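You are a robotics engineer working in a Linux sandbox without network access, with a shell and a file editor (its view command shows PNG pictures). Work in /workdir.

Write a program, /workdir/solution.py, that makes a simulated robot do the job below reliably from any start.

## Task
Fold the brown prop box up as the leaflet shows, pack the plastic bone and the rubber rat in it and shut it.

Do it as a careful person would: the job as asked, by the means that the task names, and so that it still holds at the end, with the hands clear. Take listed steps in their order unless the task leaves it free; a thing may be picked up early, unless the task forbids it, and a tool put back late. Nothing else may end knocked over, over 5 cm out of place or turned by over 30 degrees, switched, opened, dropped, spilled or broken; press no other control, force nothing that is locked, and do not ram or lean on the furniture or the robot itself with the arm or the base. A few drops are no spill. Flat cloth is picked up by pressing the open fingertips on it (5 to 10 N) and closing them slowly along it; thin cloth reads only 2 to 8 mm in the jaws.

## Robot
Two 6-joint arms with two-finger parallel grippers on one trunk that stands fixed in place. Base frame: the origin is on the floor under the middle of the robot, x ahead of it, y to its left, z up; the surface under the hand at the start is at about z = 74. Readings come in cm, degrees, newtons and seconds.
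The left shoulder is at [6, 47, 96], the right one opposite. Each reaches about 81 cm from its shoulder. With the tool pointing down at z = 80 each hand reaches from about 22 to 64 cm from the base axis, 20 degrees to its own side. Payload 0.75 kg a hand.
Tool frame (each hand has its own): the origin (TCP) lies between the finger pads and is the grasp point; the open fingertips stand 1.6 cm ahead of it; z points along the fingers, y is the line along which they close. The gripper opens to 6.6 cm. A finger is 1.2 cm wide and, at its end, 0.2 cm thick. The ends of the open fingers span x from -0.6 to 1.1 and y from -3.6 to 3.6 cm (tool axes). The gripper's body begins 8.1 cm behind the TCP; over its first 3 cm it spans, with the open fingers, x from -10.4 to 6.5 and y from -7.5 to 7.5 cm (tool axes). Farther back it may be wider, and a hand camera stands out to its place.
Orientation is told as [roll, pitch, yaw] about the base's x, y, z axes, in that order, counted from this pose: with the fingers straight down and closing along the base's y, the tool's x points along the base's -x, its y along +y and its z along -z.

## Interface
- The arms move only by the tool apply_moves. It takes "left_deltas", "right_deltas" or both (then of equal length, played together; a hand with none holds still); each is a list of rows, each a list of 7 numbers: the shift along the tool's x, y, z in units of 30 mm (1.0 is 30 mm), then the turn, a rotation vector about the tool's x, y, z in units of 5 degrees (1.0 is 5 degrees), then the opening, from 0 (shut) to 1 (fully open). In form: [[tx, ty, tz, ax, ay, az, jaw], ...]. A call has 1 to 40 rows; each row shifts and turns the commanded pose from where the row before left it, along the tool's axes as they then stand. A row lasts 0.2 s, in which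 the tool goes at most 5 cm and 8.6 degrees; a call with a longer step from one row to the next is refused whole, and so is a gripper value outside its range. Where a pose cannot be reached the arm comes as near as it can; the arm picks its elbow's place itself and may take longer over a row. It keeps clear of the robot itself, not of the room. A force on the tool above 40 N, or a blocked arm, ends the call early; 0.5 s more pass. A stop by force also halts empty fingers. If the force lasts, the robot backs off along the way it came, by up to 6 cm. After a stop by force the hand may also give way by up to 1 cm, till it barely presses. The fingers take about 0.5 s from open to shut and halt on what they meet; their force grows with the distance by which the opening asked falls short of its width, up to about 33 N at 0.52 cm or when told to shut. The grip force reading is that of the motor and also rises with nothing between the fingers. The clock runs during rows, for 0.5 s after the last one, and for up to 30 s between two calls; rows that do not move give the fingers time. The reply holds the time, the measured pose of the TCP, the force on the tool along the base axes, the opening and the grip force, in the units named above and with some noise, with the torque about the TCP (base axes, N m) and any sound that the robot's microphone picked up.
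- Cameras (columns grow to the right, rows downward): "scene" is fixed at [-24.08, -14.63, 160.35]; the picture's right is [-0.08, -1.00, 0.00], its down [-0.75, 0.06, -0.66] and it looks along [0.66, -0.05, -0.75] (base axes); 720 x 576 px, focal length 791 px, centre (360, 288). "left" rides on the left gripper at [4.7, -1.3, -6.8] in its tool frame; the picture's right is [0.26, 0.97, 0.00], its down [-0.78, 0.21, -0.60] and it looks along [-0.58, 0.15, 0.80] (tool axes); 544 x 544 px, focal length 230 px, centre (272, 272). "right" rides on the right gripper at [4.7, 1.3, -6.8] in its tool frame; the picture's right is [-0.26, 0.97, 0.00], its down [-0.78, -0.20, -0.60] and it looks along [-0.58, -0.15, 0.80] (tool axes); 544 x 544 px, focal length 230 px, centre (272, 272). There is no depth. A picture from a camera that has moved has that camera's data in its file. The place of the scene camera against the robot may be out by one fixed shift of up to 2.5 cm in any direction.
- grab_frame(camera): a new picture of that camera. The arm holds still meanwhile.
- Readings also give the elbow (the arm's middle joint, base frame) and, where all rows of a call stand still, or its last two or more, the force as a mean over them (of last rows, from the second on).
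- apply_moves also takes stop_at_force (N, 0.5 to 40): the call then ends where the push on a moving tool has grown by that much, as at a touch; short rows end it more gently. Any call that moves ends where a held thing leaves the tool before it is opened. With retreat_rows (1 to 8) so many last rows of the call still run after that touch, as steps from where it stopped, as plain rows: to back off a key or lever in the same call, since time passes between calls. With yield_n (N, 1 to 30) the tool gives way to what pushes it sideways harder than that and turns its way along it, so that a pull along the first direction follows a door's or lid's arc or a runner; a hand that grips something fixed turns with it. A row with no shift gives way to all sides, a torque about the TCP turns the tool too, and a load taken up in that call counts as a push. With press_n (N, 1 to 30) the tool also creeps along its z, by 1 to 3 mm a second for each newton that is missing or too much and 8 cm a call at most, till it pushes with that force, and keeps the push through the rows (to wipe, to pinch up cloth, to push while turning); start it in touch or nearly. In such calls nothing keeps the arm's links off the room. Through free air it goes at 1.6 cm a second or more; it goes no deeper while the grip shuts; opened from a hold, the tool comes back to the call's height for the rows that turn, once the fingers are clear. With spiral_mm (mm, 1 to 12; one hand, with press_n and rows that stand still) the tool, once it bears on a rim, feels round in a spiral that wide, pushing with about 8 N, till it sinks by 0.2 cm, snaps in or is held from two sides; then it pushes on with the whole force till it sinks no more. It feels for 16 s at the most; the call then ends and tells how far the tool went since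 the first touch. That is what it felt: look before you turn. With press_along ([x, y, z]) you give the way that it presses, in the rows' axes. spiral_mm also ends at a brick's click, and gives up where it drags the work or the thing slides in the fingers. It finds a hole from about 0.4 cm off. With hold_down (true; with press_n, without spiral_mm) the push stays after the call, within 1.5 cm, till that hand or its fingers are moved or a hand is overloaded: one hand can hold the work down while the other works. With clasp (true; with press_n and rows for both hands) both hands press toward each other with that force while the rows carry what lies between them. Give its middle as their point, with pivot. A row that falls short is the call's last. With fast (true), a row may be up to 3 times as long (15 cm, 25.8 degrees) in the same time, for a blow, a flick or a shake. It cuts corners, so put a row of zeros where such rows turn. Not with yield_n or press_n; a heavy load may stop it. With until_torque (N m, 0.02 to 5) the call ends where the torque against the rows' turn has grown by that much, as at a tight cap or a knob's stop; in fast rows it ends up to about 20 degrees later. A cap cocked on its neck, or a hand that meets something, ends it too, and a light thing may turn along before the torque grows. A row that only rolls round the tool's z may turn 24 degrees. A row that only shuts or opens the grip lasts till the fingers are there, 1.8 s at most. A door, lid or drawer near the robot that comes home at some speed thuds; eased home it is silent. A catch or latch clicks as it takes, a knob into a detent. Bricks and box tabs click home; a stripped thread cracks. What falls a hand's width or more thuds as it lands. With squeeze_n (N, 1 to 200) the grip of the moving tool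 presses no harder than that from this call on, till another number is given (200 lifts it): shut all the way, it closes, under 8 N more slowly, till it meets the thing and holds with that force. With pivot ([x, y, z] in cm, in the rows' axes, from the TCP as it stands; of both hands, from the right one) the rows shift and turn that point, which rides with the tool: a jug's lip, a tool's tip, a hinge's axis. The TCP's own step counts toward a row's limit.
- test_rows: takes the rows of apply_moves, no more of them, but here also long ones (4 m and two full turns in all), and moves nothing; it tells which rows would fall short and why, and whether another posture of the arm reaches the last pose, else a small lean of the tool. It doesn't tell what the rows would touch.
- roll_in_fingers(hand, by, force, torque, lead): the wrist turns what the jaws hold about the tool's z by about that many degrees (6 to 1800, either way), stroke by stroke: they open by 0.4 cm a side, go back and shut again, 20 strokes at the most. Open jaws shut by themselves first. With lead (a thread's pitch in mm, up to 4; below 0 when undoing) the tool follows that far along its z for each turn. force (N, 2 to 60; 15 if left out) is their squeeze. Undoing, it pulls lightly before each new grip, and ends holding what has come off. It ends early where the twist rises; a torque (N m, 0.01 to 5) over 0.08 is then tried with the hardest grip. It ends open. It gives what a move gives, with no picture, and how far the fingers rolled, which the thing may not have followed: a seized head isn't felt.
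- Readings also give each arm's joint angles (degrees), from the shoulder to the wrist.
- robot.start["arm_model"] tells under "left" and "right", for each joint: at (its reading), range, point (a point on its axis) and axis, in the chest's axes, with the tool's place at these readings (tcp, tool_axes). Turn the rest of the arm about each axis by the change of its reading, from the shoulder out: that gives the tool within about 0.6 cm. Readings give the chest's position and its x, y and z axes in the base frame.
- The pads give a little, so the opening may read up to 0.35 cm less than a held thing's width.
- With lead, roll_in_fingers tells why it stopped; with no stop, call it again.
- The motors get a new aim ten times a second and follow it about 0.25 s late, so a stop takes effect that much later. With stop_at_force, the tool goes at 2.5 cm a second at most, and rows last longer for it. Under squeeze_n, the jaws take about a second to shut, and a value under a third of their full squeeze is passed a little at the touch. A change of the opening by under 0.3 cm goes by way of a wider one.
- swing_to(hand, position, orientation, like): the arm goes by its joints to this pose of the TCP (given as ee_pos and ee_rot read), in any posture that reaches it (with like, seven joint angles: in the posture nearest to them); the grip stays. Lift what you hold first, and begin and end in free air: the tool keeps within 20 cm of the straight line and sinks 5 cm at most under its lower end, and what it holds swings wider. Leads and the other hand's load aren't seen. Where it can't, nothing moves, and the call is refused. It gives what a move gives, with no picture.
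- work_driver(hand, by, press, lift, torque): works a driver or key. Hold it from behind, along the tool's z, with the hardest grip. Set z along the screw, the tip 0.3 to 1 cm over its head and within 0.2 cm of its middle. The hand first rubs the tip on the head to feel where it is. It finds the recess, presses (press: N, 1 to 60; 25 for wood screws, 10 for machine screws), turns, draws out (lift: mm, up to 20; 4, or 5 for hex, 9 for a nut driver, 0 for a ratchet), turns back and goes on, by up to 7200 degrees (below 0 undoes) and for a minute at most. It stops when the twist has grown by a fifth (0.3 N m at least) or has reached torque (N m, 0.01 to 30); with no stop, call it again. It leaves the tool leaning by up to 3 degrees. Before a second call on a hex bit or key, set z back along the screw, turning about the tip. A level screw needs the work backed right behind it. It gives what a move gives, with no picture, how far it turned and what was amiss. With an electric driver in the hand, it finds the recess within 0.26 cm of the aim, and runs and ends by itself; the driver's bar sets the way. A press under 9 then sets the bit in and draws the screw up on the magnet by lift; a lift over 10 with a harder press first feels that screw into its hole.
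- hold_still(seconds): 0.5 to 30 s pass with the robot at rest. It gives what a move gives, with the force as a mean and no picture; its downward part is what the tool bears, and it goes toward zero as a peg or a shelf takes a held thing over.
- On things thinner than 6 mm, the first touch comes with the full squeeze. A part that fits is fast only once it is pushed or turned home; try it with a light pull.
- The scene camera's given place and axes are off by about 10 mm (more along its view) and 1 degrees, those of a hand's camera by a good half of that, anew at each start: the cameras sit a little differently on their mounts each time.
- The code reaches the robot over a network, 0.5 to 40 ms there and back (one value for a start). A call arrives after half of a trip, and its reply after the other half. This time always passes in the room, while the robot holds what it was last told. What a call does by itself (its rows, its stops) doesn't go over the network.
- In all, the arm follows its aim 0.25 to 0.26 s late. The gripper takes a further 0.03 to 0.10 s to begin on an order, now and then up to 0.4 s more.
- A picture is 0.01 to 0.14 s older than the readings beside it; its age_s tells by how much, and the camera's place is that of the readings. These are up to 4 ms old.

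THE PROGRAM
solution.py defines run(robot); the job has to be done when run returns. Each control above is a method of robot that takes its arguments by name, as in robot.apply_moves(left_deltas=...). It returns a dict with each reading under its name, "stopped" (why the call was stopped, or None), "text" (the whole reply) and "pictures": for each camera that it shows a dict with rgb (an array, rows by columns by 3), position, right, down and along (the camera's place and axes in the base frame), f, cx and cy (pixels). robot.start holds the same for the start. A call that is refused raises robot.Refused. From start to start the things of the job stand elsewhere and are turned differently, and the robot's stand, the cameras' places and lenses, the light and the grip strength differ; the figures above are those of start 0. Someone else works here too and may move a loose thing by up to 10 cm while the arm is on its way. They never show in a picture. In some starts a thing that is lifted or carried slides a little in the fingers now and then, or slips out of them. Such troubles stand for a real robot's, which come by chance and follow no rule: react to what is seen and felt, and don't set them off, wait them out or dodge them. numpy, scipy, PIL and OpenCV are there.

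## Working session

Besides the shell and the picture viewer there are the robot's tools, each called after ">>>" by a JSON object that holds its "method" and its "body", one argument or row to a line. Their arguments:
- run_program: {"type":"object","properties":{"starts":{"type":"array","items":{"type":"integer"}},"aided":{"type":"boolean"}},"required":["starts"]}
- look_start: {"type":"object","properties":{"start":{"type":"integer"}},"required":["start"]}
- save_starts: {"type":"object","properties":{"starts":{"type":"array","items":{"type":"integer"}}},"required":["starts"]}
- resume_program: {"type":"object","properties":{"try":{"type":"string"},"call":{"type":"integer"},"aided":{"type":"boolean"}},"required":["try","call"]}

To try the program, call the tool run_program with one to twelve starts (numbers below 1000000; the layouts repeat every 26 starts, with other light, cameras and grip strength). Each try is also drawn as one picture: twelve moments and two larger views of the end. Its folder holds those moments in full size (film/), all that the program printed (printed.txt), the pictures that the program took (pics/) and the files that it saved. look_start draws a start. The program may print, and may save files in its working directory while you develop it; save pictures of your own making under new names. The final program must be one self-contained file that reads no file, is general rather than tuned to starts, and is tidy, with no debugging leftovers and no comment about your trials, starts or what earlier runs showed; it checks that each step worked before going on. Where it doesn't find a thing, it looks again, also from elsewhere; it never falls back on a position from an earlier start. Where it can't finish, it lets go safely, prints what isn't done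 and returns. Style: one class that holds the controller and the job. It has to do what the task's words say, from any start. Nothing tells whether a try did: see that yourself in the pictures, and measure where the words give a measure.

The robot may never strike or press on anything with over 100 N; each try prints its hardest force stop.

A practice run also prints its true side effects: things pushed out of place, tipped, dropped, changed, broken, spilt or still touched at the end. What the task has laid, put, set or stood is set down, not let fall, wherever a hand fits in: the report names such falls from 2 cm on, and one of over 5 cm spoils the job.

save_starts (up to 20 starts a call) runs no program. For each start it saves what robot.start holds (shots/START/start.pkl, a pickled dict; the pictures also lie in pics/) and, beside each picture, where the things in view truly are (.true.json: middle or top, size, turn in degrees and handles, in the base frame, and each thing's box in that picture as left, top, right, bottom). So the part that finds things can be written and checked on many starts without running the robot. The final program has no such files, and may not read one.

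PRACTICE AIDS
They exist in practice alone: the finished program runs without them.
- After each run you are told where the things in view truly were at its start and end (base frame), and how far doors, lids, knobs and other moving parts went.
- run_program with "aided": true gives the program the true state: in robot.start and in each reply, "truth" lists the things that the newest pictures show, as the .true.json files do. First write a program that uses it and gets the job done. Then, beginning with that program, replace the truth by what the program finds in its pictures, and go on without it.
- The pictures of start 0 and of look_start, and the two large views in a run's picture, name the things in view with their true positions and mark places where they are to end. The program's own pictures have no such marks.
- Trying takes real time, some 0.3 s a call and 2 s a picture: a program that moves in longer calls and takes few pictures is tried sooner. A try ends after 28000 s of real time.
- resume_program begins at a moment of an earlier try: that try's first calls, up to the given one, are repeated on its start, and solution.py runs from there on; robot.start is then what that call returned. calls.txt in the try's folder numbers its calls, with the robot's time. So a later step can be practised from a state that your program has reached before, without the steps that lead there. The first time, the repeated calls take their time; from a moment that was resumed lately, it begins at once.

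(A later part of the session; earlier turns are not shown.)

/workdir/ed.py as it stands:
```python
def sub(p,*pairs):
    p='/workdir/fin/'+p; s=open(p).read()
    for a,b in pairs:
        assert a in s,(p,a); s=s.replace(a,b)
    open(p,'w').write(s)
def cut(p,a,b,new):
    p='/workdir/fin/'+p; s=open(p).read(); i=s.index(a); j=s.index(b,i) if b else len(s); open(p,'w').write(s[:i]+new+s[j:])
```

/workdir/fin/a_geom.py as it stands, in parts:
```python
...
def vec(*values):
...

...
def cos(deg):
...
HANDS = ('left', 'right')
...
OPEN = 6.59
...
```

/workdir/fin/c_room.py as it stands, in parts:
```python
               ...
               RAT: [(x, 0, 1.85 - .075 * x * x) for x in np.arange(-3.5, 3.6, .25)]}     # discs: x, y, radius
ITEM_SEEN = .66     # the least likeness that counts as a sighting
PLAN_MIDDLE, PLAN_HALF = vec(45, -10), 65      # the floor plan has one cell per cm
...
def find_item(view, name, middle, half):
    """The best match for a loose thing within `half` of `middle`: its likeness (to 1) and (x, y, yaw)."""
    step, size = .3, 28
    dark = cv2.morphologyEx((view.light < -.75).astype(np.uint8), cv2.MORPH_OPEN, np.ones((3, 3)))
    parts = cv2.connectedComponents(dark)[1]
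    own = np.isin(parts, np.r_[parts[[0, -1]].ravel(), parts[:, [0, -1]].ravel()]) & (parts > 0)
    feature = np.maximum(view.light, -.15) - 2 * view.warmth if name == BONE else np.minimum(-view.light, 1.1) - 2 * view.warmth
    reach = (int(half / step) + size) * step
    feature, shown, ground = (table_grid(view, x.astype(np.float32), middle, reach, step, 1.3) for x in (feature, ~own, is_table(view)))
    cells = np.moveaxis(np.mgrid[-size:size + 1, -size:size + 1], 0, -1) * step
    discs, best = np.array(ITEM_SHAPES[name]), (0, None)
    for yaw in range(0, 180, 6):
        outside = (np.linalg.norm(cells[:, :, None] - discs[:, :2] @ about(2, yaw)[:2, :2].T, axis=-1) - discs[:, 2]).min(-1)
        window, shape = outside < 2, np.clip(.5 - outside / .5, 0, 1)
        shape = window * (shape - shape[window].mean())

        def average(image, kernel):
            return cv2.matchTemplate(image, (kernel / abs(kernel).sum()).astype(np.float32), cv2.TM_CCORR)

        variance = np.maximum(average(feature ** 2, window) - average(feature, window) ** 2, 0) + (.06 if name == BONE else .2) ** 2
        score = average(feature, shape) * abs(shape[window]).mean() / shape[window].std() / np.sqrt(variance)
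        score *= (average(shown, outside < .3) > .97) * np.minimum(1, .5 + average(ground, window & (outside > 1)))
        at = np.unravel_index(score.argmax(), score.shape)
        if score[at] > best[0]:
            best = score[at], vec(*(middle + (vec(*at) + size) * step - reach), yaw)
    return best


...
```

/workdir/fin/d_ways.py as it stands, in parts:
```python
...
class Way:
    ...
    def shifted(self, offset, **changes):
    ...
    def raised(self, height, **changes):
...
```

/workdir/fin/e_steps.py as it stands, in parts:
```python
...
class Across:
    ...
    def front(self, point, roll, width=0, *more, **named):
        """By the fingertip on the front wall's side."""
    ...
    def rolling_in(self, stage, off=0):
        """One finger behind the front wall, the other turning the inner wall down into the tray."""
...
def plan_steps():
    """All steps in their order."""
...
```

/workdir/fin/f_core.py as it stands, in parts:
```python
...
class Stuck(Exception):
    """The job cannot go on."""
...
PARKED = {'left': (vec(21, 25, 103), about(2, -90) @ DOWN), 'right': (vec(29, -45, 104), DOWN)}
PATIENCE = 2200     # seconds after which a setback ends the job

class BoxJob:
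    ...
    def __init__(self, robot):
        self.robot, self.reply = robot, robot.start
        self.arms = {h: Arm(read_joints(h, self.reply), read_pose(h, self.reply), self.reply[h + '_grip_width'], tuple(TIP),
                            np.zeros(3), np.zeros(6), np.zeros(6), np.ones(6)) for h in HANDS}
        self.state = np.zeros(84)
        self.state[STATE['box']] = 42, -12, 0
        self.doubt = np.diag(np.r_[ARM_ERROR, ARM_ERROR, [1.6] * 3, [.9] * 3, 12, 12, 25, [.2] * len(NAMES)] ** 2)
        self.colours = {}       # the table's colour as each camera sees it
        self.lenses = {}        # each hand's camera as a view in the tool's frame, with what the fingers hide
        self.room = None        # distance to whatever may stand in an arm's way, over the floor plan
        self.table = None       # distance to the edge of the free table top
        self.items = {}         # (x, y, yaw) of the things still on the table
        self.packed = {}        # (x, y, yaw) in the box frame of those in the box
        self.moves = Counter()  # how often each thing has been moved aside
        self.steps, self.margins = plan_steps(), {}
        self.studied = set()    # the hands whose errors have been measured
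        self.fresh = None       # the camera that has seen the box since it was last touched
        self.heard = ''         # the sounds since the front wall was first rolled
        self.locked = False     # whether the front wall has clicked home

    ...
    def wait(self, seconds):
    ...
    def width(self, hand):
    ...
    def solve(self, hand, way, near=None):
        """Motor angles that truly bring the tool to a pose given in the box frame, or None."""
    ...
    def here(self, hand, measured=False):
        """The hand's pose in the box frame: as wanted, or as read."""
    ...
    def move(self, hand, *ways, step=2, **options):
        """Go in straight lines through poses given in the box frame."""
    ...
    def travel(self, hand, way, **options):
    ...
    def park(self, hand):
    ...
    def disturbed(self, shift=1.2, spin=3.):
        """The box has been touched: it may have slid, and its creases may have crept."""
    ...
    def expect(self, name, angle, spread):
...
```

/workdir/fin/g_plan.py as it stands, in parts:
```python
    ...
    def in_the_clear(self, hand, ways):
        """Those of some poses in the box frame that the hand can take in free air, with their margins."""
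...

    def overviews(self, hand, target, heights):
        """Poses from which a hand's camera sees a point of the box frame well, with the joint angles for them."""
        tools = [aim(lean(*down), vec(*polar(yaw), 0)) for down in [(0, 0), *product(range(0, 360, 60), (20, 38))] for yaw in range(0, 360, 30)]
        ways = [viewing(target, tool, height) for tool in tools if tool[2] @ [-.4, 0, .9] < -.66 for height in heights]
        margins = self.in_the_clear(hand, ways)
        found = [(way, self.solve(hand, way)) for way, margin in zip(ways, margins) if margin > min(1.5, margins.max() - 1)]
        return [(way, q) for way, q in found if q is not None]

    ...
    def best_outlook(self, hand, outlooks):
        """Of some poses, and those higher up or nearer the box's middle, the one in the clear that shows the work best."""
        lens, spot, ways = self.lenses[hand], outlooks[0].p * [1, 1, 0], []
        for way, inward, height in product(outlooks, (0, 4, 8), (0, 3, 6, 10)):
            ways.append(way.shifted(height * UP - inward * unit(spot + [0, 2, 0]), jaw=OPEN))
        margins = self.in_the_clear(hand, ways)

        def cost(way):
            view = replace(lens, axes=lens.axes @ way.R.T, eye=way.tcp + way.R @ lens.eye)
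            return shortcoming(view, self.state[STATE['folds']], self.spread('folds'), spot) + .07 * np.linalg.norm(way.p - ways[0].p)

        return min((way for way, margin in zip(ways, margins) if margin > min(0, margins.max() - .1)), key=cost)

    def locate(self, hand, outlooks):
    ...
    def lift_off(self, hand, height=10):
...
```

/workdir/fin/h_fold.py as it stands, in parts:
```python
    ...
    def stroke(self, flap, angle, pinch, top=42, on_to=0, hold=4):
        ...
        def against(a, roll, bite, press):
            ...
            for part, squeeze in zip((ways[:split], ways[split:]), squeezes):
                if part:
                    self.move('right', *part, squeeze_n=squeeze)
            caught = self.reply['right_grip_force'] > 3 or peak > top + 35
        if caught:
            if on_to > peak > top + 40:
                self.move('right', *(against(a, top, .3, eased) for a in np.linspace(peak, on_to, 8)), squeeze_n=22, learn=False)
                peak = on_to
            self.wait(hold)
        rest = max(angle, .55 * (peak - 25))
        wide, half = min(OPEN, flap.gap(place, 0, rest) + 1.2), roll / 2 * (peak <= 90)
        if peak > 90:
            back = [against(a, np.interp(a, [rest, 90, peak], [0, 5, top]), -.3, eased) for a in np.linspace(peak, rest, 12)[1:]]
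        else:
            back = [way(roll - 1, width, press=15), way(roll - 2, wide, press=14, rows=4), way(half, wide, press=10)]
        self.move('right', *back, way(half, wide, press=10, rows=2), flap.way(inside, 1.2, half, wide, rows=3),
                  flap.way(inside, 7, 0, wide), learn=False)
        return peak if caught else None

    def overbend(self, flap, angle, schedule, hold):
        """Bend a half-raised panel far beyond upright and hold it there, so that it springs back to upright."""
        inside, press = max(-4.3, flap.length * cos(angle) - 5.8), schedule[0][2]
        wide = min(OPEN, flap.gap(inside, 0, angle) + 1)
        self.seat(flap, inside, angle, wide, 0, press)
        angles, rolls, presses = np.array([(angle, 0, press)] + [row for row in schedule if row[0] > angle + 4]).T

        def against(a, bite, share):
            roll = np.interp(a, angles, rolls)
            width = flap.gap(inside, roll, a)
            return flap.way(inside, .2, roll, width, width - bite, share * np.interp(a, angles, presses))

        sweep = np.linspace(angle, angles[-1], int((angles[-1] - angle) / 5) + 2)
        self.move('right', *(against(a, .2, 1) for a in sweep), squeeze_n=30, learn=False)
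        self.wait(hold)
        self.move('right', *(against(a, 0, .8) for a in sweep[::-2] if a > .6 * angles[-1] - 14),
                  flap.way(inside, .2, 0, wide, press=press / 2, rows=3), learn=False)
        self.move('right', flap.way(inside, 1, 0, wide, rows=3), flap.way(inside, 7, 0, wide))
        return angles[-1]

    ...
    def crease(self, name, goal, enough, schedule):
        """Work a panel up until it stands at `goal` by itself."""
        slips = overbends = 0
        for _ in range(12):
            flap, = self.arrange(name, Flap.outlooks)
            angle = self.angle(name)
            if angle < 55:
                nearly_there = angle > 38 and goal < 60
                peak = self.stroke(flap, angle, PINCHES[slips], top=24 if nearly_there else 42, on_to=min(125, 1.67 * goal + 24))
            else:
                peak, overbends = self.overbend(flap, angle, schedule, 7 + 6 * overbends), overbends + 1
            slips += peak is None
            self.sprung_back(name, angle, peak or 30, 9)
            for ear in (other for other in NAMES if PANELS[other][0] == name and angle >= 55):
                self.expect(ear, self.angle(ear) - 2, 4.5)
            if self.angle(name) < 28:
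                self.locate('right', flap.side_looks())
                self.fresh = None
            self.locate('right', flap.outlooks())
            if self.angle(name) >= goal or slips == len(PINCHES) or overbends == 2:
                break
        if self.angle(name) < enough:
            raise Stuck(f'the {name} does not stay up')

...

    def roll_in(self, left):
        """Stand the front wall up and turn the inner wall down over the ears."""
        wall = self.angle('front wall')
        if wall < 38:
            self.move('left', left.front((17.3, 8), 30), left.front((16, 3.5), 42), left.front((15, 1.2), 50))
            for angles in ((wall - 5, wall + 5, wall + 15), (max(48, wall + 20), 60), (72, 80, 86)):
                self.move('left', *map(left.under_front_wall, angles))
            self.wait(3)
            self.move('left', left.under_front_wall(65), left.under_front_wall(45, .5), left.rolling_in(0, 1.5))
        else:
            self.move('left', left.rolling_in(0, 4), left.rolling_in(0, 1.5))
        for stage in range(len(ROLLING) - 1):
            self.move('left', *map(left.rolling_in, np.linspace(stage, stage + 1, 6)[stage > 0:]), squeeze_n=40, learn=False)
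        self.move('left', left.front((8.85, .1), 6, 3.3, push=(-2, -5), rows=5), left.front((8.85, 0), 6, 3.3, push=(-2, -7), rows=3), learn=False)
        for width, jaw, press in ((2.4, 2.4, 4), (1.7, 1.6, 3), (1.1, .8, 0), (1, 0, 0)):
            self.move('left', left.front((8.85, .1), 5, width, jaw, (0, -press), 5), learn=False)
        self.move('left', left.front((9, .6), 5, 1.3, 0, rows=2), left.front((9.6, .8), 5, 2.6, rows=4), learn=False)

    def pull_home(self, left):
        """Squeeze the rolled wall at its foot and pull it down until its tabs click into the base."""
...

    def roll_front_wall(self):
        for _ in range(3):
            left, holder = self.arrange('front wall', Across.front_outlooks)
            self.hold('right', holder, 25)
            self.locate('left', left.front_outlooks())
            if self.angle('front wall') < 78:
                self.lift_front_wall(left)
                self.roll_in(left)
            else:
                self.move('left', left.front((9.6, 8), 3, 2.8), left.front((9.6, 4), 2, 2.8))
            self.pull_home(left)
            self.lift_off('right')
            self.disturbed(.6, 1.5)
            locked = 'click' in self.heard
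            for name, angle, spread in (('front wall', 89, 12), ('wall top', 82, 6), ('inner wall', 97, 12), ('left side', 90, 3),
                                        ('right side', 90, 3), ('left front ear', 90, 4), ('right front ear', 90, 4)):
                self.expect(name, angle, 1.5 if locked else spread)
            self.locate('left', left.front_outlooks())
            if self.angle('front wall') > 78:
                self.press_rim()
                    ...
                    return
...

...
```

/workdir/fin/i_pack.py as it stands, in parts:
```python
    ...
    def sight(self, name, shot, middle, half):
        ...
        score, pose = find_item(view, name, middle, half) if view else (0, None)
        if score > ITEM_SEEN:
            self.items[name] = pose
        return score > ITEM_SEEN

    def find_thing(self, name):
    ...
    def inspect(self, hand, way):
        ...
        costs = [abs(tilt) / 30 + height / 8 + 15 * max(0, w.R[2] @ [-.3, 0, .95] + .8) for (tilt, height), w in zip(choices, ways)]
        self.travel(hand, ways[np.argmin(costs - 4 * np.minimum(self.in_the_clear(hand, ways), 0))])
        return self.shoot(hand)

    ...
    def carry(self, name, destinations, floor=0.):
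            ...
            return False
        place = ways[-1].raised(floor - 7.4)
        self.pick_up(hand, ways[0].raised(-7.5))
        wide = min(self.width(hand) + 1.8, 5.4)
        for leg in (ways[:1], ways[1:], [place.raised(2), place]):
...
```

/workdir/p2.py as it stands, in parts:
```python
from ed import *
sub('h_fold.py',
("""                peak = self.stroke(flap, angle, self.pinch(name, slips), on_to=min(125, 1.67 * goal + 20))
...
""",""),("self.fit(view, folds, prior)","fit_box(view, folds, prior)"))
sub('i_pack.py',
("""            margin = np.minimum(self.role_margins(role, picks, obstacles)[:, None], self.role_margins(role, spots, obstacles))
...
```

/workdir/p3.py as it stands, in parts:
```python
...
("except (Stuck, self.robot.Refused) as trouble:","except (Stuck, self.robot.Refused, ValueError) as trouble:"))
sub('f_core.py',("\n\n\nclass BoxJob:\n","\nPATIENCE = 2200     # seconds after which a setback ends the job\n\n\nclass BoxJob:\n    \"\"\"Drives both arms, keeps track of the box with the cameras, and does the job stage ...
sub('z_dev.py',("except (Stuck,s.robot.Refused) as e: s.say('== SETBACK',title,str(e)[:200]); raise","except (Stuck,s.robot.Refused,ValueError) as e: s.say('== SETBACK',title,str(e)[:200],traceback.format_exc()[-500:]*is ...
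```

```bash
cd /workdir; grep -h -E ' l \(.*,0\.[0-9]\) .* j3\.3 w' runs/08[1]*/log.txt runs/079*/log.txt | awk '{print $(NF-1)}' | sort | uniq -c | tr '\n' ' '; echo
for s in 51 47 27 37 42 26 31 33 46 28 49; do echo -n "$s: "; awk '/== 9 /{f=1} /== 10 /{f=0} f' runs/081_start$s/log.txt | grep -A6 -m1 'j4.1 w' | grep -E '^#[0-9]+     l' | awk '{printf "%s %s | ", $4,$8}'; echo; done
cat > /tmp/e.py <<'E'
from ed import *
sub('c_room.py',
 ("    reach = (int(half / step) + size) * step\n","    feature, reach = np.maximum(feature, -.15), (int(half / step) + size) * step\n"),
 ("ITEM_SEEN = .66     # the least likeness that counts as a sighting","ITEM_SEEN, ITEM_STILL_THERE = .66, .55      # the least likeness that counts as a sighting: anywhere, and where a thing was"))
sub('i_pack.py',
 ("""        if score > ITEM_SEEN:
            self.items[name] = pose
        return score > ITEM_SEEN
""","""        seen = score > ITEM_SEEN or score > ITEM_STILL_THERE and name in self.items and np.linalg.norm((pose - self.items[name])[:2]) < 2
        if seen:
            self.items[name] = pose
        return seen
"""),
 ("""        self.travel(hand, ways[np.argmin(costs - 4 * np.minimum(self.in_the_clear(hand, ways), 0))])
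""","""        costs -= 4 * np.minimum(self.in_the_clear(hand, ways), 0)
        self.travel(hand, self.first_in_reach(hand, (ways[i] for i in np.argsort(costs))))
"""),
 ("""        place = ways[-1].raised(floor - 7.4)
""","""        place = ways[-1].raised(floor - 7.4)
        self.park(HANDS[hand == 'left'])
"""))
sub('g_plan.py',
 ("""    def overviews(self""","""    def first_in_reach(self, hand, ways):
        for way in ways:
            if self.solve(hand, way) is not None:
                return way
        raise Stuck(f'the {hand} hand cannot get a view of its work')

    def overviews(self"""),
 ("""        return min((way for way, margin in zip(ways, margins) if margin > min(0, margins.max() - .1)), key=cost)
""","""        clear = [way for way, margin in zip(ways, margins) if margin > min(0, margins.max() - .1)]
        return self.first_in_reach(hand, sorted(clear, key=cost) + [ways[i] for i in np.argsort(-margins)[:6]])
"""))
sub('f_core.py',
 ("""        self.steps, self.margins = plan_steps(), {}
""","""        self.bends = Counter()  # how often each panel has been bent beyond upright
        self.steps, self.margins = plan_steps(), {}
"""),("PATIENCE = 2200 ","PATIENCE = 2000 "))
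sub('h_fold.py',
 ("""    def overbend(self, flap, angle, schedule, hold):
        \"\"\"Bend a half-raised panel far beyond upright and hold it there, so that it springs back to upright.\"\"\"
        inside, press = max(-4.3, flap.length * cos(angle) - 5.8), schedule[0][2]
""","""    def overbend(self, flap, angle, schedule, effort):
        \"\"\"Bend a half-raised panel far beyond upright and hold it there, so that it springs back to upright.\"\"\"
        schedule = [(a, roll, press + 6 * effort) for a, roll, press in schedule]
        inside, press = max(-4.3, flap.length * cos(angle) - 5.8), schedule[0][2]
"""),
 ("""        self.wait(hold)
        self.move('right', *(against(a, 0, .8)""","""        self.wait(7 + 4 * effort)
        self.move('right', *(against(a, 0, .8)"""),
 ("""                peak, overbends = self.overbend(flap, angle, schedule, 7 + 6 * overbends), overbends + 1
""","""                peak, overbends = self.overbend(flap, angle, schedule, min(2, self.bends[name])), overbends + 1
                self.bends[name] += 1
"""),
 ("""    def roll_in(self, left):
        \"\"\"Stand the front wall up and turn the inner wall down over the ears.\"\"\"
""","""    def roll_in(self, left, out):
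        \"\"\"Stand the front wall up and turn the inner wall down over the ears, the hand `out` cm off.  False if it jams.\"\"\"
"""),
 ("""            self.move('left', *map(left.rolling_in, np.linspace(stage, stage + 1, 6)[stage > 0:]), squeeze_n=40, learn=False)
        self.move('left', left.front((8.85, .1), 6, 3.3, push=(-2, -5), rows=5), left.front((8.85, 0), 6, 3.3, push=(-2, -7), rows=3), learn=False)
""","""            ways = [left.rolling_in(at).shifted(vec(0, out * (at > 5), 0)) for at in np.linspace(stage, stage + 1, 6)[stage > 0:]]
            self.move('left', *ways, squeeze_n=40, learn=False)
            if stage > 4 and self.here('left', measured=True).p[2] > ways[-1].p[2] + .7:      # the outer finger hangs on the wall's top
                out += .3
                self.move('left', ways[-1].shifted(vec(0, .3, 0), rows=3), learn=False)
        foot = 8.85 + out / 2
        self.move('left', left.front((foot, .1), 6, 3.3, push=(-2, -5), rows=5), left.front((foot, 0), 6, 3.3, push=(-2, -7), rows=3), learn=False)
        if self.width('left') > 3.8:        # squeezing an inner wall that stands off would bend the top crease back
            self.move('left', left.front((9.8, .5), 10, 5.6, rows=4), left.front((12, 4), 25, OPEN), left.front((14, 7.5), 30, OPEN), learn=False)
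            return False
"""),
 ("""left.front((9.6, .8), 5, 2.6, rows=4), learn=False)
""","""left.front((9.6, .8), 5, 2.6, rows=4), learn=False)
        return True
"""),
 ("""    def roll_front_wall(self):
        for _ in range(3):
""","""    def roll_front_wall(self):
        for attempt in range(3):
"""),
 ("""                self.roll_in(left)
            else:
                self.move('left', left.front((9.6, 8), 3, 2.8), left.front((9.6, 4), 2, 2.8))
            self.pull_home(left)
            self.lift_off('right')
            self.disturbed(.6, 1.5)
""","""                rolled = self.roll_in(left, .2 * (attempt > 0))
            else:
                self.move('left', left.front((9.6, 8), 3, 2.8), left.front((9.6, 4), 2, 2.8))
                rolled = True
            if rolled:
                self.pull_home(left)
            self.lift_off('right')
            self.disturbed(.6, 1.5)
            if not rolled:
                for name, angle, spread in (('front wall', 52, 6), ('wall top', 58, 10), ('inner wall', 35, 14)):
                    self.expect(name, angle, spread)
                continue
"""))
E
PYTHONPATH=. python3 /tmp/e.py; ./b.sh x2; cat b.sh; sed -n '/^class Way/,/^def /p' fin/d_ways.py
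```

```text
      4 w3.3      32 w3.4      25 w3.5       1 w3.7       1 w3.8       1 w4.0 
51: e(-0.2,-0.1,0.1) F(-2,15,9) | e(-0.3,0.0,0.0) F(-3,14,8) | e(-0.3,-0.1,0.1) F(-5,15,8) | e(-0.3,0.0,0.0) F(-5,20,9) | e(-0.2,-0.1,1.0) F(-7,32,19) | 
47: e(-0.4,-0.1,-0.1) F(-6,13,8) | e(-0.3,-0.2,0.0) F(-7,15,9) | e(-0.4,0.0,-0.2) F(-7,14,8) | e(-0.3,0.0,0.0) F(-8,17,11) | e(-0.3,-0.1,1.0) F(-12,29,22) | 
27: e(-0.4,-0.1,0.0) F(-5,12,8) | e(-0.4,-0.2,0.1) F(-7,15,8) | e(-0.4,-0.3,0.1) F(-7,12,8) | e(-0.2,-0.2,0.3) F(-8,17,9) | e(-0.2,-0.1,0.0) F(0,1,4) | e(-0.5,-0.1,-0.5) F(-7,17,8) | 
37: e(-0.4,-0.2,0.0) F(-8,15,10) | e(-0.3,-0.3,0.0) F(-5,13,9) | e(-0.3,-0.1,-0.2) F(-9,15,8) | e(-0.3,0.1,-0.1) F(-10,18,7) | e(-0.2,0.0,0.1) F(-11,22,8) | 
42: e(-0.4,-0.2,0.0) F(-6,14,8) | e(-0.4,-0.2,0.0) F(-7,13,9) | e(-0.4,-0.3,0.2) F(-8,13,7) | e(-0.4,-0.1,0.1) F(-10,15,8) | e(-0.2,-0.2,1.1) F(-12,22,18) | 
26: e(-0.4,-0.2,0.0) F(-7,11,7) | e(-0.2,-0.3,0.2) F(1,3,-6) | e(-0.2,-0.2,0.5) F(1,2,-2) | e(-0.2,-0.1,0.1) F(-7,12,8) | e(-0.1,0.0,-0.2) F(-3,7,9) | e(-0.1,0.0,0.2) F(-8,19,8) | 
31: e(-0.3,-0.2,-0.1) F(-5,13,8) | e(-0.3,-0.2,0.0) F(-5,13,8) | e(-0.3,-0.1,0.0) F(-6,13,9) | e(-0.4,-0.1,-0.1) F(-8,17,8) | e(-0.3,-0.1,1.0) F(-11,28,19) | 
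33: e(-0.3,0.0,0.0) F(-4,16,7) | e(-0.3,-0.1,0.0) F(-1,10,7) | e(-0.3,0.1,-0.2) F(-6,14,8) | e(-0.4,0.1,-0.2) F(-6,18,6) | e(-0.4,0.0,-0.1) F(-6,19,7) | e(-0.3,0.0,0.3) F(-9,30,12) | 
46: e(-0.2,-0.2,0.2) F(-3,14,8) | e(-0.2,-0.1,0.2) F(-5,14,9) | e(-0.2,-0.1,-0.1) F(-5,12,9) | e(-0.2,0.1,-0.1) F(-5,13,7) | e(-0.1,0.1,0.0) F(-5,17,7) | e(-0.1,0.0,0.1) F(-1,7,7) | e(0.0,-0.1,0.3) F(-5,20,11) | 
28: e(-0.3,-0.1,0.1) F(-5,12,8) | e(-0.3,-0.2,0.1) F(-5,13,8) | e(-0.3,-0.2,0.1) F(-6,11,8) | e(-0.3,-0.1,-0.1) F(-7,14,7) | e(-0.3,0.1,-0.1) F(-4,9,7) | e(-0.3,0.0,-0.7) F(-6,15,8) | 
49: e(-0.3,-0.2,0.0) F(-6,13,8) | e(-0.3,-0.1,0.0) F(-6,15,10) | e(-0.4,-0.1,0.1) F(-7,11,8) | e(-0.3,-0.1,0.1) F(-7,16,7) | e(-0.3,-0.1,1.1) F(-12,27,21) | 
#!/bin/sh
cat fin/[a-y]_*.py fin/z_dev.py fin/$1.py > solution.py; python3 -c "import solution"
class Way:
    """A place `p` for the tool's point `tip` and tool axes `R`, with the jaw opening (cm) and the push wanted there."""
    p: np.ndarray
    R: np.ndarray
    jaw: float = OPEN
    push: tuple = (0, 0, 0)
    rows: int = 1
    tip: tuple = tuple(TIP)

    @property
    def tcp(self):
        return self.p - self.R @ self.tip

    def shifted(self, offset, **changes):
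        return replace(self, p=self.p + offset, **changes)

    def raised(self, height, **changes):
        return self.shifted(height * UP, **{'push': (0, 0, 0), 'rows': 1, **changes})

    def carried(self, origin, frame):
        return replace(self, p=origin + frame @ self.p, R=frame @ self.R, push=frame @ self.push)


# Balls (x, y, z, radius in tool axes) round the gripper's rail, motor, cameras and wrist, and round one finger
GRIPPER = np.array([(0, y, -9.8, 2.2) for y in (-5.8, -3, 0, 3, 5.8)]
                   + [(-9, 0, -13, 3.3), (-4.5, 0, -13, 2.5), (4.9, 0, -8.4, 2.1), (0, 0, -14, 3.8), (0, 0, -20, 4.5)])
FINGER = np.array([(.25, .2, 1.1, .6), (.25, .5, -1.3, 1.3), (.25, .9, -4.8, 2.2)])
GRIPPER_CORNERS = np.array([(x, s * y, z) for x, y, z in ((-10.4, 2.5, -10.2), (6.5, 2, -7), (2, 7.5, -8.1), (-2, 7.5, -8.1))
                            for s in (1, -1)])


def hand_balls(tcp, tool, jaw):
```

```bash
cd /workdir; for f in $(grep -l -E 'j3\.8 w.*(wt|iw|fw)=' runs/0[5-8]*/log.txt); do n=$(grep -E 'j3\.8 w.* B\(' $f | grep -c -E 'e\([^)]*,(0\.[7-9]|1\.[0-9])\)'); [ $n -gt 0 ] && { echo "--- $f"; grep -B4 -A6 -E -m1 'e\([^)]*,(0\.[7-9]|1\.[0-9])\).*j3\.8 w.* B\(' $f | cut -c1-175; }; done | tail -90
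```

```text
(no output)
```

```bash
cd /workdir; for f in $(grep -l -E 'j3\.8 w' runs/0[3-8]*/log.txt); do n=$(grep -E 'j3\.8 w' $f | grep -c -E ' e\([^)]*,(0\.[7-9]|1\.[0-9])\)'); m=$(grep -E 'j3\.8 w' $f | grep -c ' B(') ; echo -n "${f:5:11}:$n/$m "; done; echo; f=$(grep -l -E 'j3\.8 w.* B\(' runs/0[3-8]*/log.txt | tail -3); for g in $f; do echo $g; grep -B5 -A8 -m1 -E 'j3\.8 w.* B\(' $g | cut -c1-170; done; sed -n '/^FRONT_EAR/,/^PANELS/p' fin/a_geom.py
```

```text
060_start7/:0/3 061_start7/:0/4 070_start1/:0/1 070_start20:0/1 074_start24:0/1 074_start51:0/1 078_start29:0/1 078_start4/:0/1 079_start13:0/0 079_start18:0/0 079_start19:1/0 079_start2/:5/0 079_start21:2/0 079_start29:1/0 079_start36:0/0 079_start4/:0/0 079_start40:0/0 079_start51:0/0 079_start6/:1/0 079_start8/:0/0 081_start26:0/0 081_start27:0/0 081_start28:0/0 081_start31:1/0 081_start33:0/0 081_start37:0/0 081_start42:1/0 081_start46:0/0 081_start47:1/0 081_start49:1/0 081_start51:1/0 
runs/074_start51/log.txt
#257 == 8 creasing the top of the front wall t=677 real=998
#259   look r ok 124:0.95 (42,-21,7)e(0.7,0.3,-0.5) 
#261     r (0.4,16.6,1.1) e(0.3,0.0,0.0) r(-0.4,0.1,-0.6) j6.6 w6.4 F(-2,-2,5) ls=82 rs=84 lfe=80 rfe=85 lbe=84 rbe=88 B(-0.8,-0.2,0.5)
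#263     r (0.0,16.4,0.2) e(0.2,0.1,0.2) r(0.4,-0.1,-0.5) j6.6 w6.5 F(3,1,28)  B(-0.8,-0.2,0.5)
#265     r (-0.2,15.2,0.3) e(0.0,-0.7,0.0) r(-0.9,0.6,-0.4) j3.9 w5.2 F(9,21,16) wt=3 B(-0.9,-1.0,0.5)
#267     r (-0.1,14.6,1.6) e(0.0,-0.8,0.0) r(-1.0,-0.8,1.5) j3.8 w5.0 F(-2,8,16) wt=14 iw=20 B(-0.7,-1.4,0.5)
#270     r (-0.2,16.4,7.0) e(0.0,0.0,0.0) r(-0.1,-0.2,-0.2) j6.6 w6.6 F(-14,-17,0) wt=1 iw=6 B(-0.8,-1.2,0.5)
#270  stroke 0 sq12 (1,0) 12 1 peak 31
#272   look r ok 95:0.93 (43,-22,7)e(0.9,0.3,0.0) 
#274     r (0.1,16.5,0.9) e(0.0,0.0,0.0) r(-0.2,-0.3,-0.1) j6.6 w6.6 F(0,-1,5)  B(-0.9,-0.2,0.0)
#276     r (-0.1,16.5,0.2) e(0.0,0.2,0.3) r(0.6,-0.1,-0.3) j6.6 w6.5 F(2,2,30)  B(-0.9,-0.2,0.0)
#278     r (-0.3,15.2,0.3) e(-0.1,-0.7,0.0) r(-0.8,0.7,-0.4) j3.9 w4.9 F(9,20,16) iw=9 B(-0.9,-1.0,0.0)
#280     r (-0.1,14.3,1.5) e(0.0,-0.9,0.1) r(-0.9,-0.4,0.8) j3.6 w4.8 F(0,6,19) wt=9 iw=32 B(-0.7,-1.7,1.0)
#283     r (-0.2,16.2,7.1) e(0.0,0.0,0.1) r(-0.1,0.1,-0.1) j6.3 w6.3 F(-15,-16,0) wt=1 iw=13 B(-0.7,-1.2,1.0)
runs/078_start29/log.txt
#118 == 1 t=268
#120   look r ok 101:0.94 (37,-27,34)e(-0.6,-0.3,-1.2) 
#122     r (0.4,16.4,1.0) e(-0.1,0.0,0.0) r(-0.1,-0.1,0.0) j6.6 w6.6 F(3,1,6) ls=68 B(0.7,-0.1,1.2)
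#124     r (0.1,16.3,-0.1) e(-0.1,0.0,-0.1) r(0.2,0.0,0.4) j6.6 w6.5 F(-1,-1,29)  B(0.7,-0.1,1.2)
#126     r (0.0,15.6,0.1) e(-0.2,-0.3,-0.2) r(-0.8,0.1,0.0) j3.9 w5.3 F(13,11,10)  B(0.5,-0.6,1.2)
#128     r (-0.1,15.0,1.4) e(-0.2,-0.3,-0.2) r(-1.3,0.2,-0.1) j3.8 w5.1 F(-1,6,31) wt=15 iw=19 B(0.5,-0.8,1.2)
#131     r (0.3,16.3,7.2) e(0.2,0.0,0.2) r(-0.1,-0.4,0.0) j6.6 w6.6 F(0,-1,-9) wt=2 iw=5 B(0.7,-1.0,1.2)
#132  stroke 1 sq9 (-1,0) 12 -1 peak 32 slid-0.9
#134   look r ok 100:0.93 (37,-28,34)e(-0.7,-0.3,-1.4) 
#136     r (0.3,16.4,0.9) e(-0.1,0.0,0.0) r(-0.3,0.0,0.0) j6.6 w6.6 F(2,1,4)  B(0.8,-0.1,1.4)
#138     r (0.1,16.3,0.0) e(0.0,0.0,0.0) r(0.4,0.0,0.0) j6.6 w6.6 F(2,0,28)  B(0.8,-0.1,1.4)
#140     r (-0.1,15.6,0.1) e(-0.2,-0.3,-0.2) r(-0.3,0.0,-0.4) j3.9 w4.8 F(5,9,12) iw=9 B(0.6,-0.7,1.4)
#142     r (-0.1,14.9,1.3) e(-0.2,-0.3,-0.2) r(-1.1,0.3,-0.4) j3.5 w4.8 F(-2,8,30) wt=10 iw=30 B(0.7,-1.1,1.4)
#145     r (0.3,16.0,7.1) e(0.2,-0.1,0.1) r(0.0,-0.4,-0.2) j6.2 w6.2 F(-1,-1,-10) wt=1 iw=12 B(0.8,-1.3,1.4)
runs/078_start4/log.txt
#148 == 1 t=330
#150   look r ok 81:0.99 (38,-22,16)e(-0.2,-0.1,-0.7) 
#152     r (0.0,16.2,0.8) e(0.0,-0.3,-0.2) r(-0.2,0.2,-0.1) j6.6 w6.5 F(3,3,5) ls=63 B(0.2,0.1,0.7)
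#154     r (-0.2,16.3,0.2) e(0.0,0.0,0.2) r(0.0,-0.2,-0.5) j6.6 w6.5 F(-1,-3,30)  B(0.2,0.1,0.7)
#156     r (-0.5,15.6,0.3) e(-0.3,-0.3,0.0) r(-0.9,0.4,0.5) j3.9 w5.2 F(9,15,15)  B(0.2,-0.3,0.7)
#158     r (-0.5,15.1,1.5) e(-0.4,-0.2,0.0) r(-1.2,-1.0,1.5) j3.8 w5.1 F(0,9,14) wt=18 iw=15 B(0.3,-0.6,1.7)
#161     r (-0.1,16.4,7.3) e(0.1,0.1,0.3) r(0.3,-0.2,-0.2) j6.6 w6.6 F(0,-2,-8) wt=4 iw=2 B(0.3,-0.8,1.7)
#162  stroke 0 sq9 (1,0) 12 1 peak 31 slid-0.9
#164   look r ok 87:1.00 (38,-23,17)e(-0.1,-0.1,-0.8) 
#166     r (0.2,16.5,0.9) e(0.1,0.1,-0.1) r(0.1,0.1,0.2) j6.6 w6.6 F(3,1,6)  B(0.2,0.1,0.8)
#168     r (-0.1,16.4,0.2) e(0.0,0.1,0.2) r(0.1,-0.5,-0.3) j6.6 w6.5 F(4,4,30)  B(0.2,0.1,0.8)
#170     r (-0.5,15.5,0.2) e(-0.4,-0.4,0.0) r(-0.9,0.4,0.4) j3.9 w5.0 F(11,16,14)  B(0.2,-0.5,0.8)
#172     r (-0.5,14.8,1.5) e(-0.5,-0.5,0.0) r(-1.2,-0.6,1.3) j3.6 w5.0 F(-2,7,16) wt=17 iw=22 B(0.3,-1.0,1.8)
#175     r (-0.1,16.1,7.3) e(0.0,-0.1,0.3) r(-0.1,-0.4,0.0) j6.4 w6.4 F(0,-2,-9) wt=4 iw=7 B(0.5,-0.9,1.8)
FRONT_EAR = [(8.42, 8.33), (12.92, 8.33), (12.92, 11.9), (11.9, 14.28), (8.42, 14.28)]
BACK_EAR = [(8.42, -8.32), (8.42, -14.0), (11.9, -14.0), (12.92, -12.0), (12.92, -8.32)]
WING = [(7.7, -14.3), (7.7, -29.3), (11.68, -27.75), (11.68, -18.85), (10.25, -16.5), (8.75, -14.9)]
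# name: (parent, a point on the crease, the crease's axis, outline in the flat blank)
PANELS = {
```

```bash
cd /workdir; for s in 19 2 21 29 6; do echo "--- $s"; awk '/== 9 /{f=1} /== 10 /{f=0} f' runs/079_start$s/log.txt | grep -A17 -m1 'j4.1 w' | cut -c1-130 | tail -15; done; grep -h -E -B6 -A4 'j3\.8 w.* B\(' runs/070_start1/log.txt runs/070_start20/log.txt | cut -c1-170 | grep ' l ' | head -30
```

```text
--- 19
#358     l (-0.4,6.9,3.6) e(-0.4,-0.3,0.0) r(-0.3,0.4,-0.4) j4.2 w4.2 F(-7,18,8) 
#359     l (-0.3,6.9,3.4) e(-0.3,-0.2,0.8) r(-0.6,0.3,-0.4) j3.8 w3.9 F(-8,26,17) 
#360     l (-0.6,7.1,1.0) e(-0.6,-0.1,-0.5) r(0.1,0.5,-0.5) j3.4 w3.5 F(-7,23,7) 
#361     l (-0.5,7.0,0.4) e(-0.5,-0.2,0.2) r(0.1,0.6,-0.3) j3.3 w3.4 F(-9,26,13) 
#362     l (-0.5,7.5,0.4) e(-0.5,-0.2,0.2) r(-0.3,0.4,-0.4) j2.4 w2.6 F(-2,-3,-8) 
#363     l (-0.5,7.6,0.4) e(-0.5,-0.4,0.2) r(-0.3,0.6,-0.6) j1.6 w2.1 F(6,-26,-4) 
#364     l (-0.5,8.1,0.4) e(-0.5,-0.2,0.3) r(-0.1,0.6,-0.5) j0.8 w1.1 F(2,-16,-5) 
#365     l (-0.5,8.2,0.4) e(-0.5,-0.2,0.3) r(0.0,0.6,-0.5) j0.0 w1.0 F(3,-18,13) 
#366   ! heard: click, click (0.2,8.3,1.5)
#366     l (0.2,8.3,1.5) e(0.2,0.0,0.6) r(0.1,0.2,-0.1) j2.6 w2.6 F(-4,9,-7) 
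#367     l (0.1,8.6,0.8) e(0.1,0.3,-0.1) r(0.3,0.5,-0.3) j2.6 w2.6 F(-11,32,2) 
#368   ! stopped in row 9 (left): F at 40 N  (-0.1,8.3,0.6)
#370     l (-0.1,8.3,0.6) e(-0.1,0.0,-0.3) r(0.1,0.0,0.1) j0.0 w0.8 F(-2,3,-13) 
#371     l (-0.1,8.3,0.7) e(-0.1,0.0,-0.2) r(0.1,0.1,0.1) j0.0 w0.8 F(8,-28,-13) 
#372     l (-0.1,8.2,8.4) e(-0.1,-0.1,0.8) r(-0.5,-0.2,0.1) j2.6 w2.6 F(10,-29,-4) 
--- 2
#358     l (-0.5,7.1,3.3) e(-0.5,-0.1,-0.3) r(0.3,0.3,-0.3) j4.2 w4.2 F(-7,13,6) 
#359     l (-0.4,7.1,2.3) e(-0.4,0.0,-0.3) r(0.3,0.4,-0.4) j3.8 w3.8 F(-8,15,5) 
#360   ! stopped in row 6 (left): the held thing left the tool (-0.4,7.0,1.7)
#362     l (-0.3,7.2,0.8) e(-0.3,0.0,-0.7) r(0.6,0.2,-0.3) j3.4 w3.5 F(-9,22,8) 
#363     l (-0.4,7.0,0.3) e(-0.4,-0.2,0.1) r(0.3,0.0,-0.2) j3.3 w3.7 F(3,-4,17) 
#364     l (-0.4,7.4,0.3) e(-0.4,-0.3,0.1) r(-0.4,-0.1,-0.1) j2.4 w3.7 F(7,-18,-6) 
#365     l (-0.4,7.4,0.3) e(-0.4,-0.6,0.2) r(-0.5,-0.1,0.0) j1.6 w3.7 F(10,-30,-6) 
#366     l (-0.4,7.6,0.3) e(-0.4,-0.7,0.2) r(-1.1,-0.2,0.1) j0.8 w3.7 F(4,-17,-9) 
#367     l (-0.4,7.7,0.3) e(-0.4,-0.6,0.2) r(-1.1,-0.1,0.1) j0.0 w3.7 F(11,-31,-9) 
#368     l (-0.4,7.8,0.7) e(-0.4,-0.5,-0.2) r(-0.5,0.1,0.1) j2.6 w3.7 F(2,-16,-12) 
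#369     l (-0.4,7.9,0.7) e(-0.4,-0.4,-0.2) r(-0.7,0.1,0.0) j2.6 w3.7 F(-9,18,1) 
#370     l (-0.4,8.4,0.4) e(-0.4,0.1,-0.5) r(0.3,0.2,0.1) j0.0 w3.8 F(11,-28,-10) 
#371     l (-0.3,8.4,0.3) e(-0.3,0.1,-0.4) r(0.4,0.2,0.0) j0.0 w3.8 F(1,-5,24) 
#372     l (-0.3,8.4,0.4) e(-0.3,0.1,-0.5) r(0.6,0.2,-0.1) j0.0 w3.7 F(0,-3,-11) 
#373     l (-0.3,8.4,0.4) e(-0.3,0.1,-0.4) r(0.2,0.1,-0.1) j0.0 w3.7 F(-7,14,20) 
--- 21
#305     l (-0.4,7.4,3.1) e(-0.4,0.2,-0.5) r(0.6,0.4,-0.2) j4.2 w4.3 F(-6,12,6) 
#306     l (-0.4,7.1,2.1) e(-0.4,0.1,-0.5) r(0.4,0.4,-0.3) j3.8 w3.8 F(-8,17,5) 
#307     l (-0.5,7.1,1.2) e(-0.5,0.0,-0.3) r(0.3,0.5,-0.4) j3.4 w3.7 F(-7,18,6) 
#308     l (-0.3,7.3,0.0) e(-0.3,0.1,-0.1) r(0.7,0.5,-0.3) j3.3 w3.5 F(-11,27,13) 
#309     l (-0.4,7.5,0.0) e(-0.4,-0.2,-0.2) r(0.0,0.5,-0.4) j2.4 w2.9 F(10,-29,-5) 
#310     l (-0.4,7.5,0.0) e(-0.4,-0.5,-0.1) r(-0.3,0.3,-0.4) j1.6 w2.8 F(13,-36,-4) 
#311   ! stopped in row 4 (left): F at 40 N  (-0.4,7.7,0.0)
#313   ! stopped in row 4 (left): F at 40 N  (-0.6,7.8,0.1)
#315     l (-0.5,7.9,0.2) e(-0.5,-0.4,0.1) r(-0.5,0.2,-0.3) j0.8 w2.4 F(-9,8,-7) 
#316     l (-0.5,7.9,0.2) e(-0.5,-0.4,0.1) r(-0.4,0.2,-0.3) j0.0 w2.3 F(4,-19,-1) 
#317     l (-0.5,7.9,0.7) e(-0.5,-0.4,-0.2) r(-0.2,0.2,-0.5) j2.6 w2.7 F(-3,-5,-17) 
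#318     l (-0.5,8.0,0.7) e(-0.5,-0.3,-0.3) r(-0.4,0.4,-0.3) j2.6 w2.7 F(-12,20,-4) 
#319   ! stopped in row 4 (left): F at 40 N  (-0.5,7.9,0.9)
#321     l (-0.5,8.0,0.7) e(-0.5,-0.3,-0.3) r(-0.4,0.3,-0.2) j0.0 w2.4 F(10,-33,-9) 
#322     l (-0.5,8.2,0.1) e(-0.5,-0.2,-0.6) r(-0.2,0.3,-0.3) j0.0 w2.1 F(-8,10,10) 
--- 29
#382     l (-0.3,7.1,4.4) e(-0.3,-0.4,0.3) r(-0.4,0.0,0.0) j4.2 w4.3 F(1,-1,10) 
#383     l (-0.3,6.7,4.0) e(-0.3,-0.5,0.4) r(-0.2,-0.1,-0.2) j4.2 w4.2 F(-7,14,8) 
#384     l (-0.4,6.7,3.0) e(-0.4,-0.3,0.4) r(-0.1,-0.2,-0.4) j3.8 w3.9 F(-3,7,14) 
#385     l (-0.4,6.8,2.3) e(-0.4,-0.3,0.8) r(-0.4,-0.1,-0.4) j3.4 w3.5 F(-7,16,16) 
#386   ! stopped in row 7 (left): the held thing left the tool (-0.3,6.9,0.3)
#388     l (-0.3,6.9,0.3) e(-0.3,-0.3,0.1) r(-0.4,-0.3,-0.7) j3.3 w3.5 F(-1,0,9) 
#389     l (-0.3,7.6,0.2) e(-0.3,-0.1,0.0) r(-0.3,-0.1,-0.6) j2.4 w3.3 F(9,-22,-10) 
#390     l (-0.3,7.7,0.2) e(-0.3,-0.3,0.1) r(-0.4,-0.3,-0.5) j1.6 w3.3 F(10,-28,-10) 
#391     l (-0.3,7.9,0.2) e(-0.3,-0.4,0.1) r(-0.9,-0.4,-0.4) j0.8 w3.3 F(11,-31,-12) 
#392     l (-0.4,8.1,0.2) e(-0.4,-0.3,0.1) r(-0.6,-0.1,-0.4) j0.0 w3.2 F(5,-17,2) 
#393     l (-0.4,8.3,0.5) e(-0.4,0.0,-0.4) r(0.3,0.3,-0.3) j2.6 w3.1 F(4,-12,-15) 
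#394   ! stopped in row 5 (left): the held thing left the tool (-0.2,8.4,1.0)
#396     l (-0.2,8.6,0.3) e(-0.2,0.3,-0.6) r(0.8,0.4,-0.1) j2.6 w2.6 F(-11,26,4) 
#397     l (0.0,8.3,1.2) e(0.0,-0.1,0.3) r(-0.4,0.0,-0.5) j0.0 w1.6 F(2,-4,-5) 
#398     l (0.0,8.1,1.0) e(0.0,-0.2,0.3) r(-0.3,-0.3,-0.1) j0.0 w1.6 F(-6,18,21) 
--- 6
#343     l (-0.3,7.0,3.4) e(-0.3,-0.2,-0.2) r(0.1,0.0,-0.2) j4.2 w4.2 F(-6,17,6) 
#344     l (-0.3,7.0,2.8) e(-0.3,-0.1,0.2) r(-0.2,-0.1,-0.1) j3.8 w3.8 F(-4,16,11) 
#345     l (-0.2,7.0,2.2) e(-0.2,-0.2,0.7) r(-0.3,-0.1,-0.1) j3.4 w3.6 F(-8,30,15) 
#346     l (0.0,7.1,0.4) e(0.0,-0.1,0.2) r(-0.2,-0.2,0.3) j3.3 w3.8 F(-6,24,14) 
#347     l (0.0,7.4,0.3) e(0.0,-0.3,0.1) r(-0.7,-0.2,0.4) j2.4 w3.7 F(9,-32,-8) 
#348     l (0.0,7.6,0.3) e(0.0,-0.4,0.2) r(-0.8,-0.2,0.5) j1.6 w3.6 F(8,-34,-8) 
#349     l (0.0,7.9,0.3) e(0.0,-0.4,0.2) r(-0.8,-0.1,0.5) j0.8 w3.7 F(6,-29,-13) 
#350     l (0.0,8.1,0.3) e(0.0,-0.3,0.2) r(-0.6,-0.1,0.5) j0.0 w3.7 F(9,-34,-11) 
#351     l (0.0,8.5,0.4) e(0.0,0.1,-0.5) r(0.3,0.0,0.5) j2.6 w3.7 F(0,-6,-15) 
#352     l (0.0,8.5,0.4) e(0.0,0.2,-0.5) r(0.5,0.1,0.4) j2.6 w3.7 F(-10,31,0) 
#353     l (0.0,8.6,0.5) e(0.0,0.2,-0.5) r(0.5,0.0,0.4) j0.0 w3.7 F(5,-20,-11) 
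#354     l (0.0,8.5,0.4) e(0.0,0.2,-0.3) r(0.3,0.0,0.4) j0.0 w3.7 F(0,5,19) 
#355     l (0.0,8.4,0.7) e(0.0,0.0,-0.2) r(0.4,0.0,0.4) j0.0 w3.7 F(-4,14,-13) 
#356     l (0.0,8.5,0.4) e(0.0,0.2,-0.3) r(0.3,0.0,0.4) j0.0 w3.7 F(1,-1,20) 
#357     l (0.1,8.5,0.4) e(0.1,0.2,-0.3) r(0.3,0.0,0.4) j0.0 w3.7 F(-4,15,30) 
```

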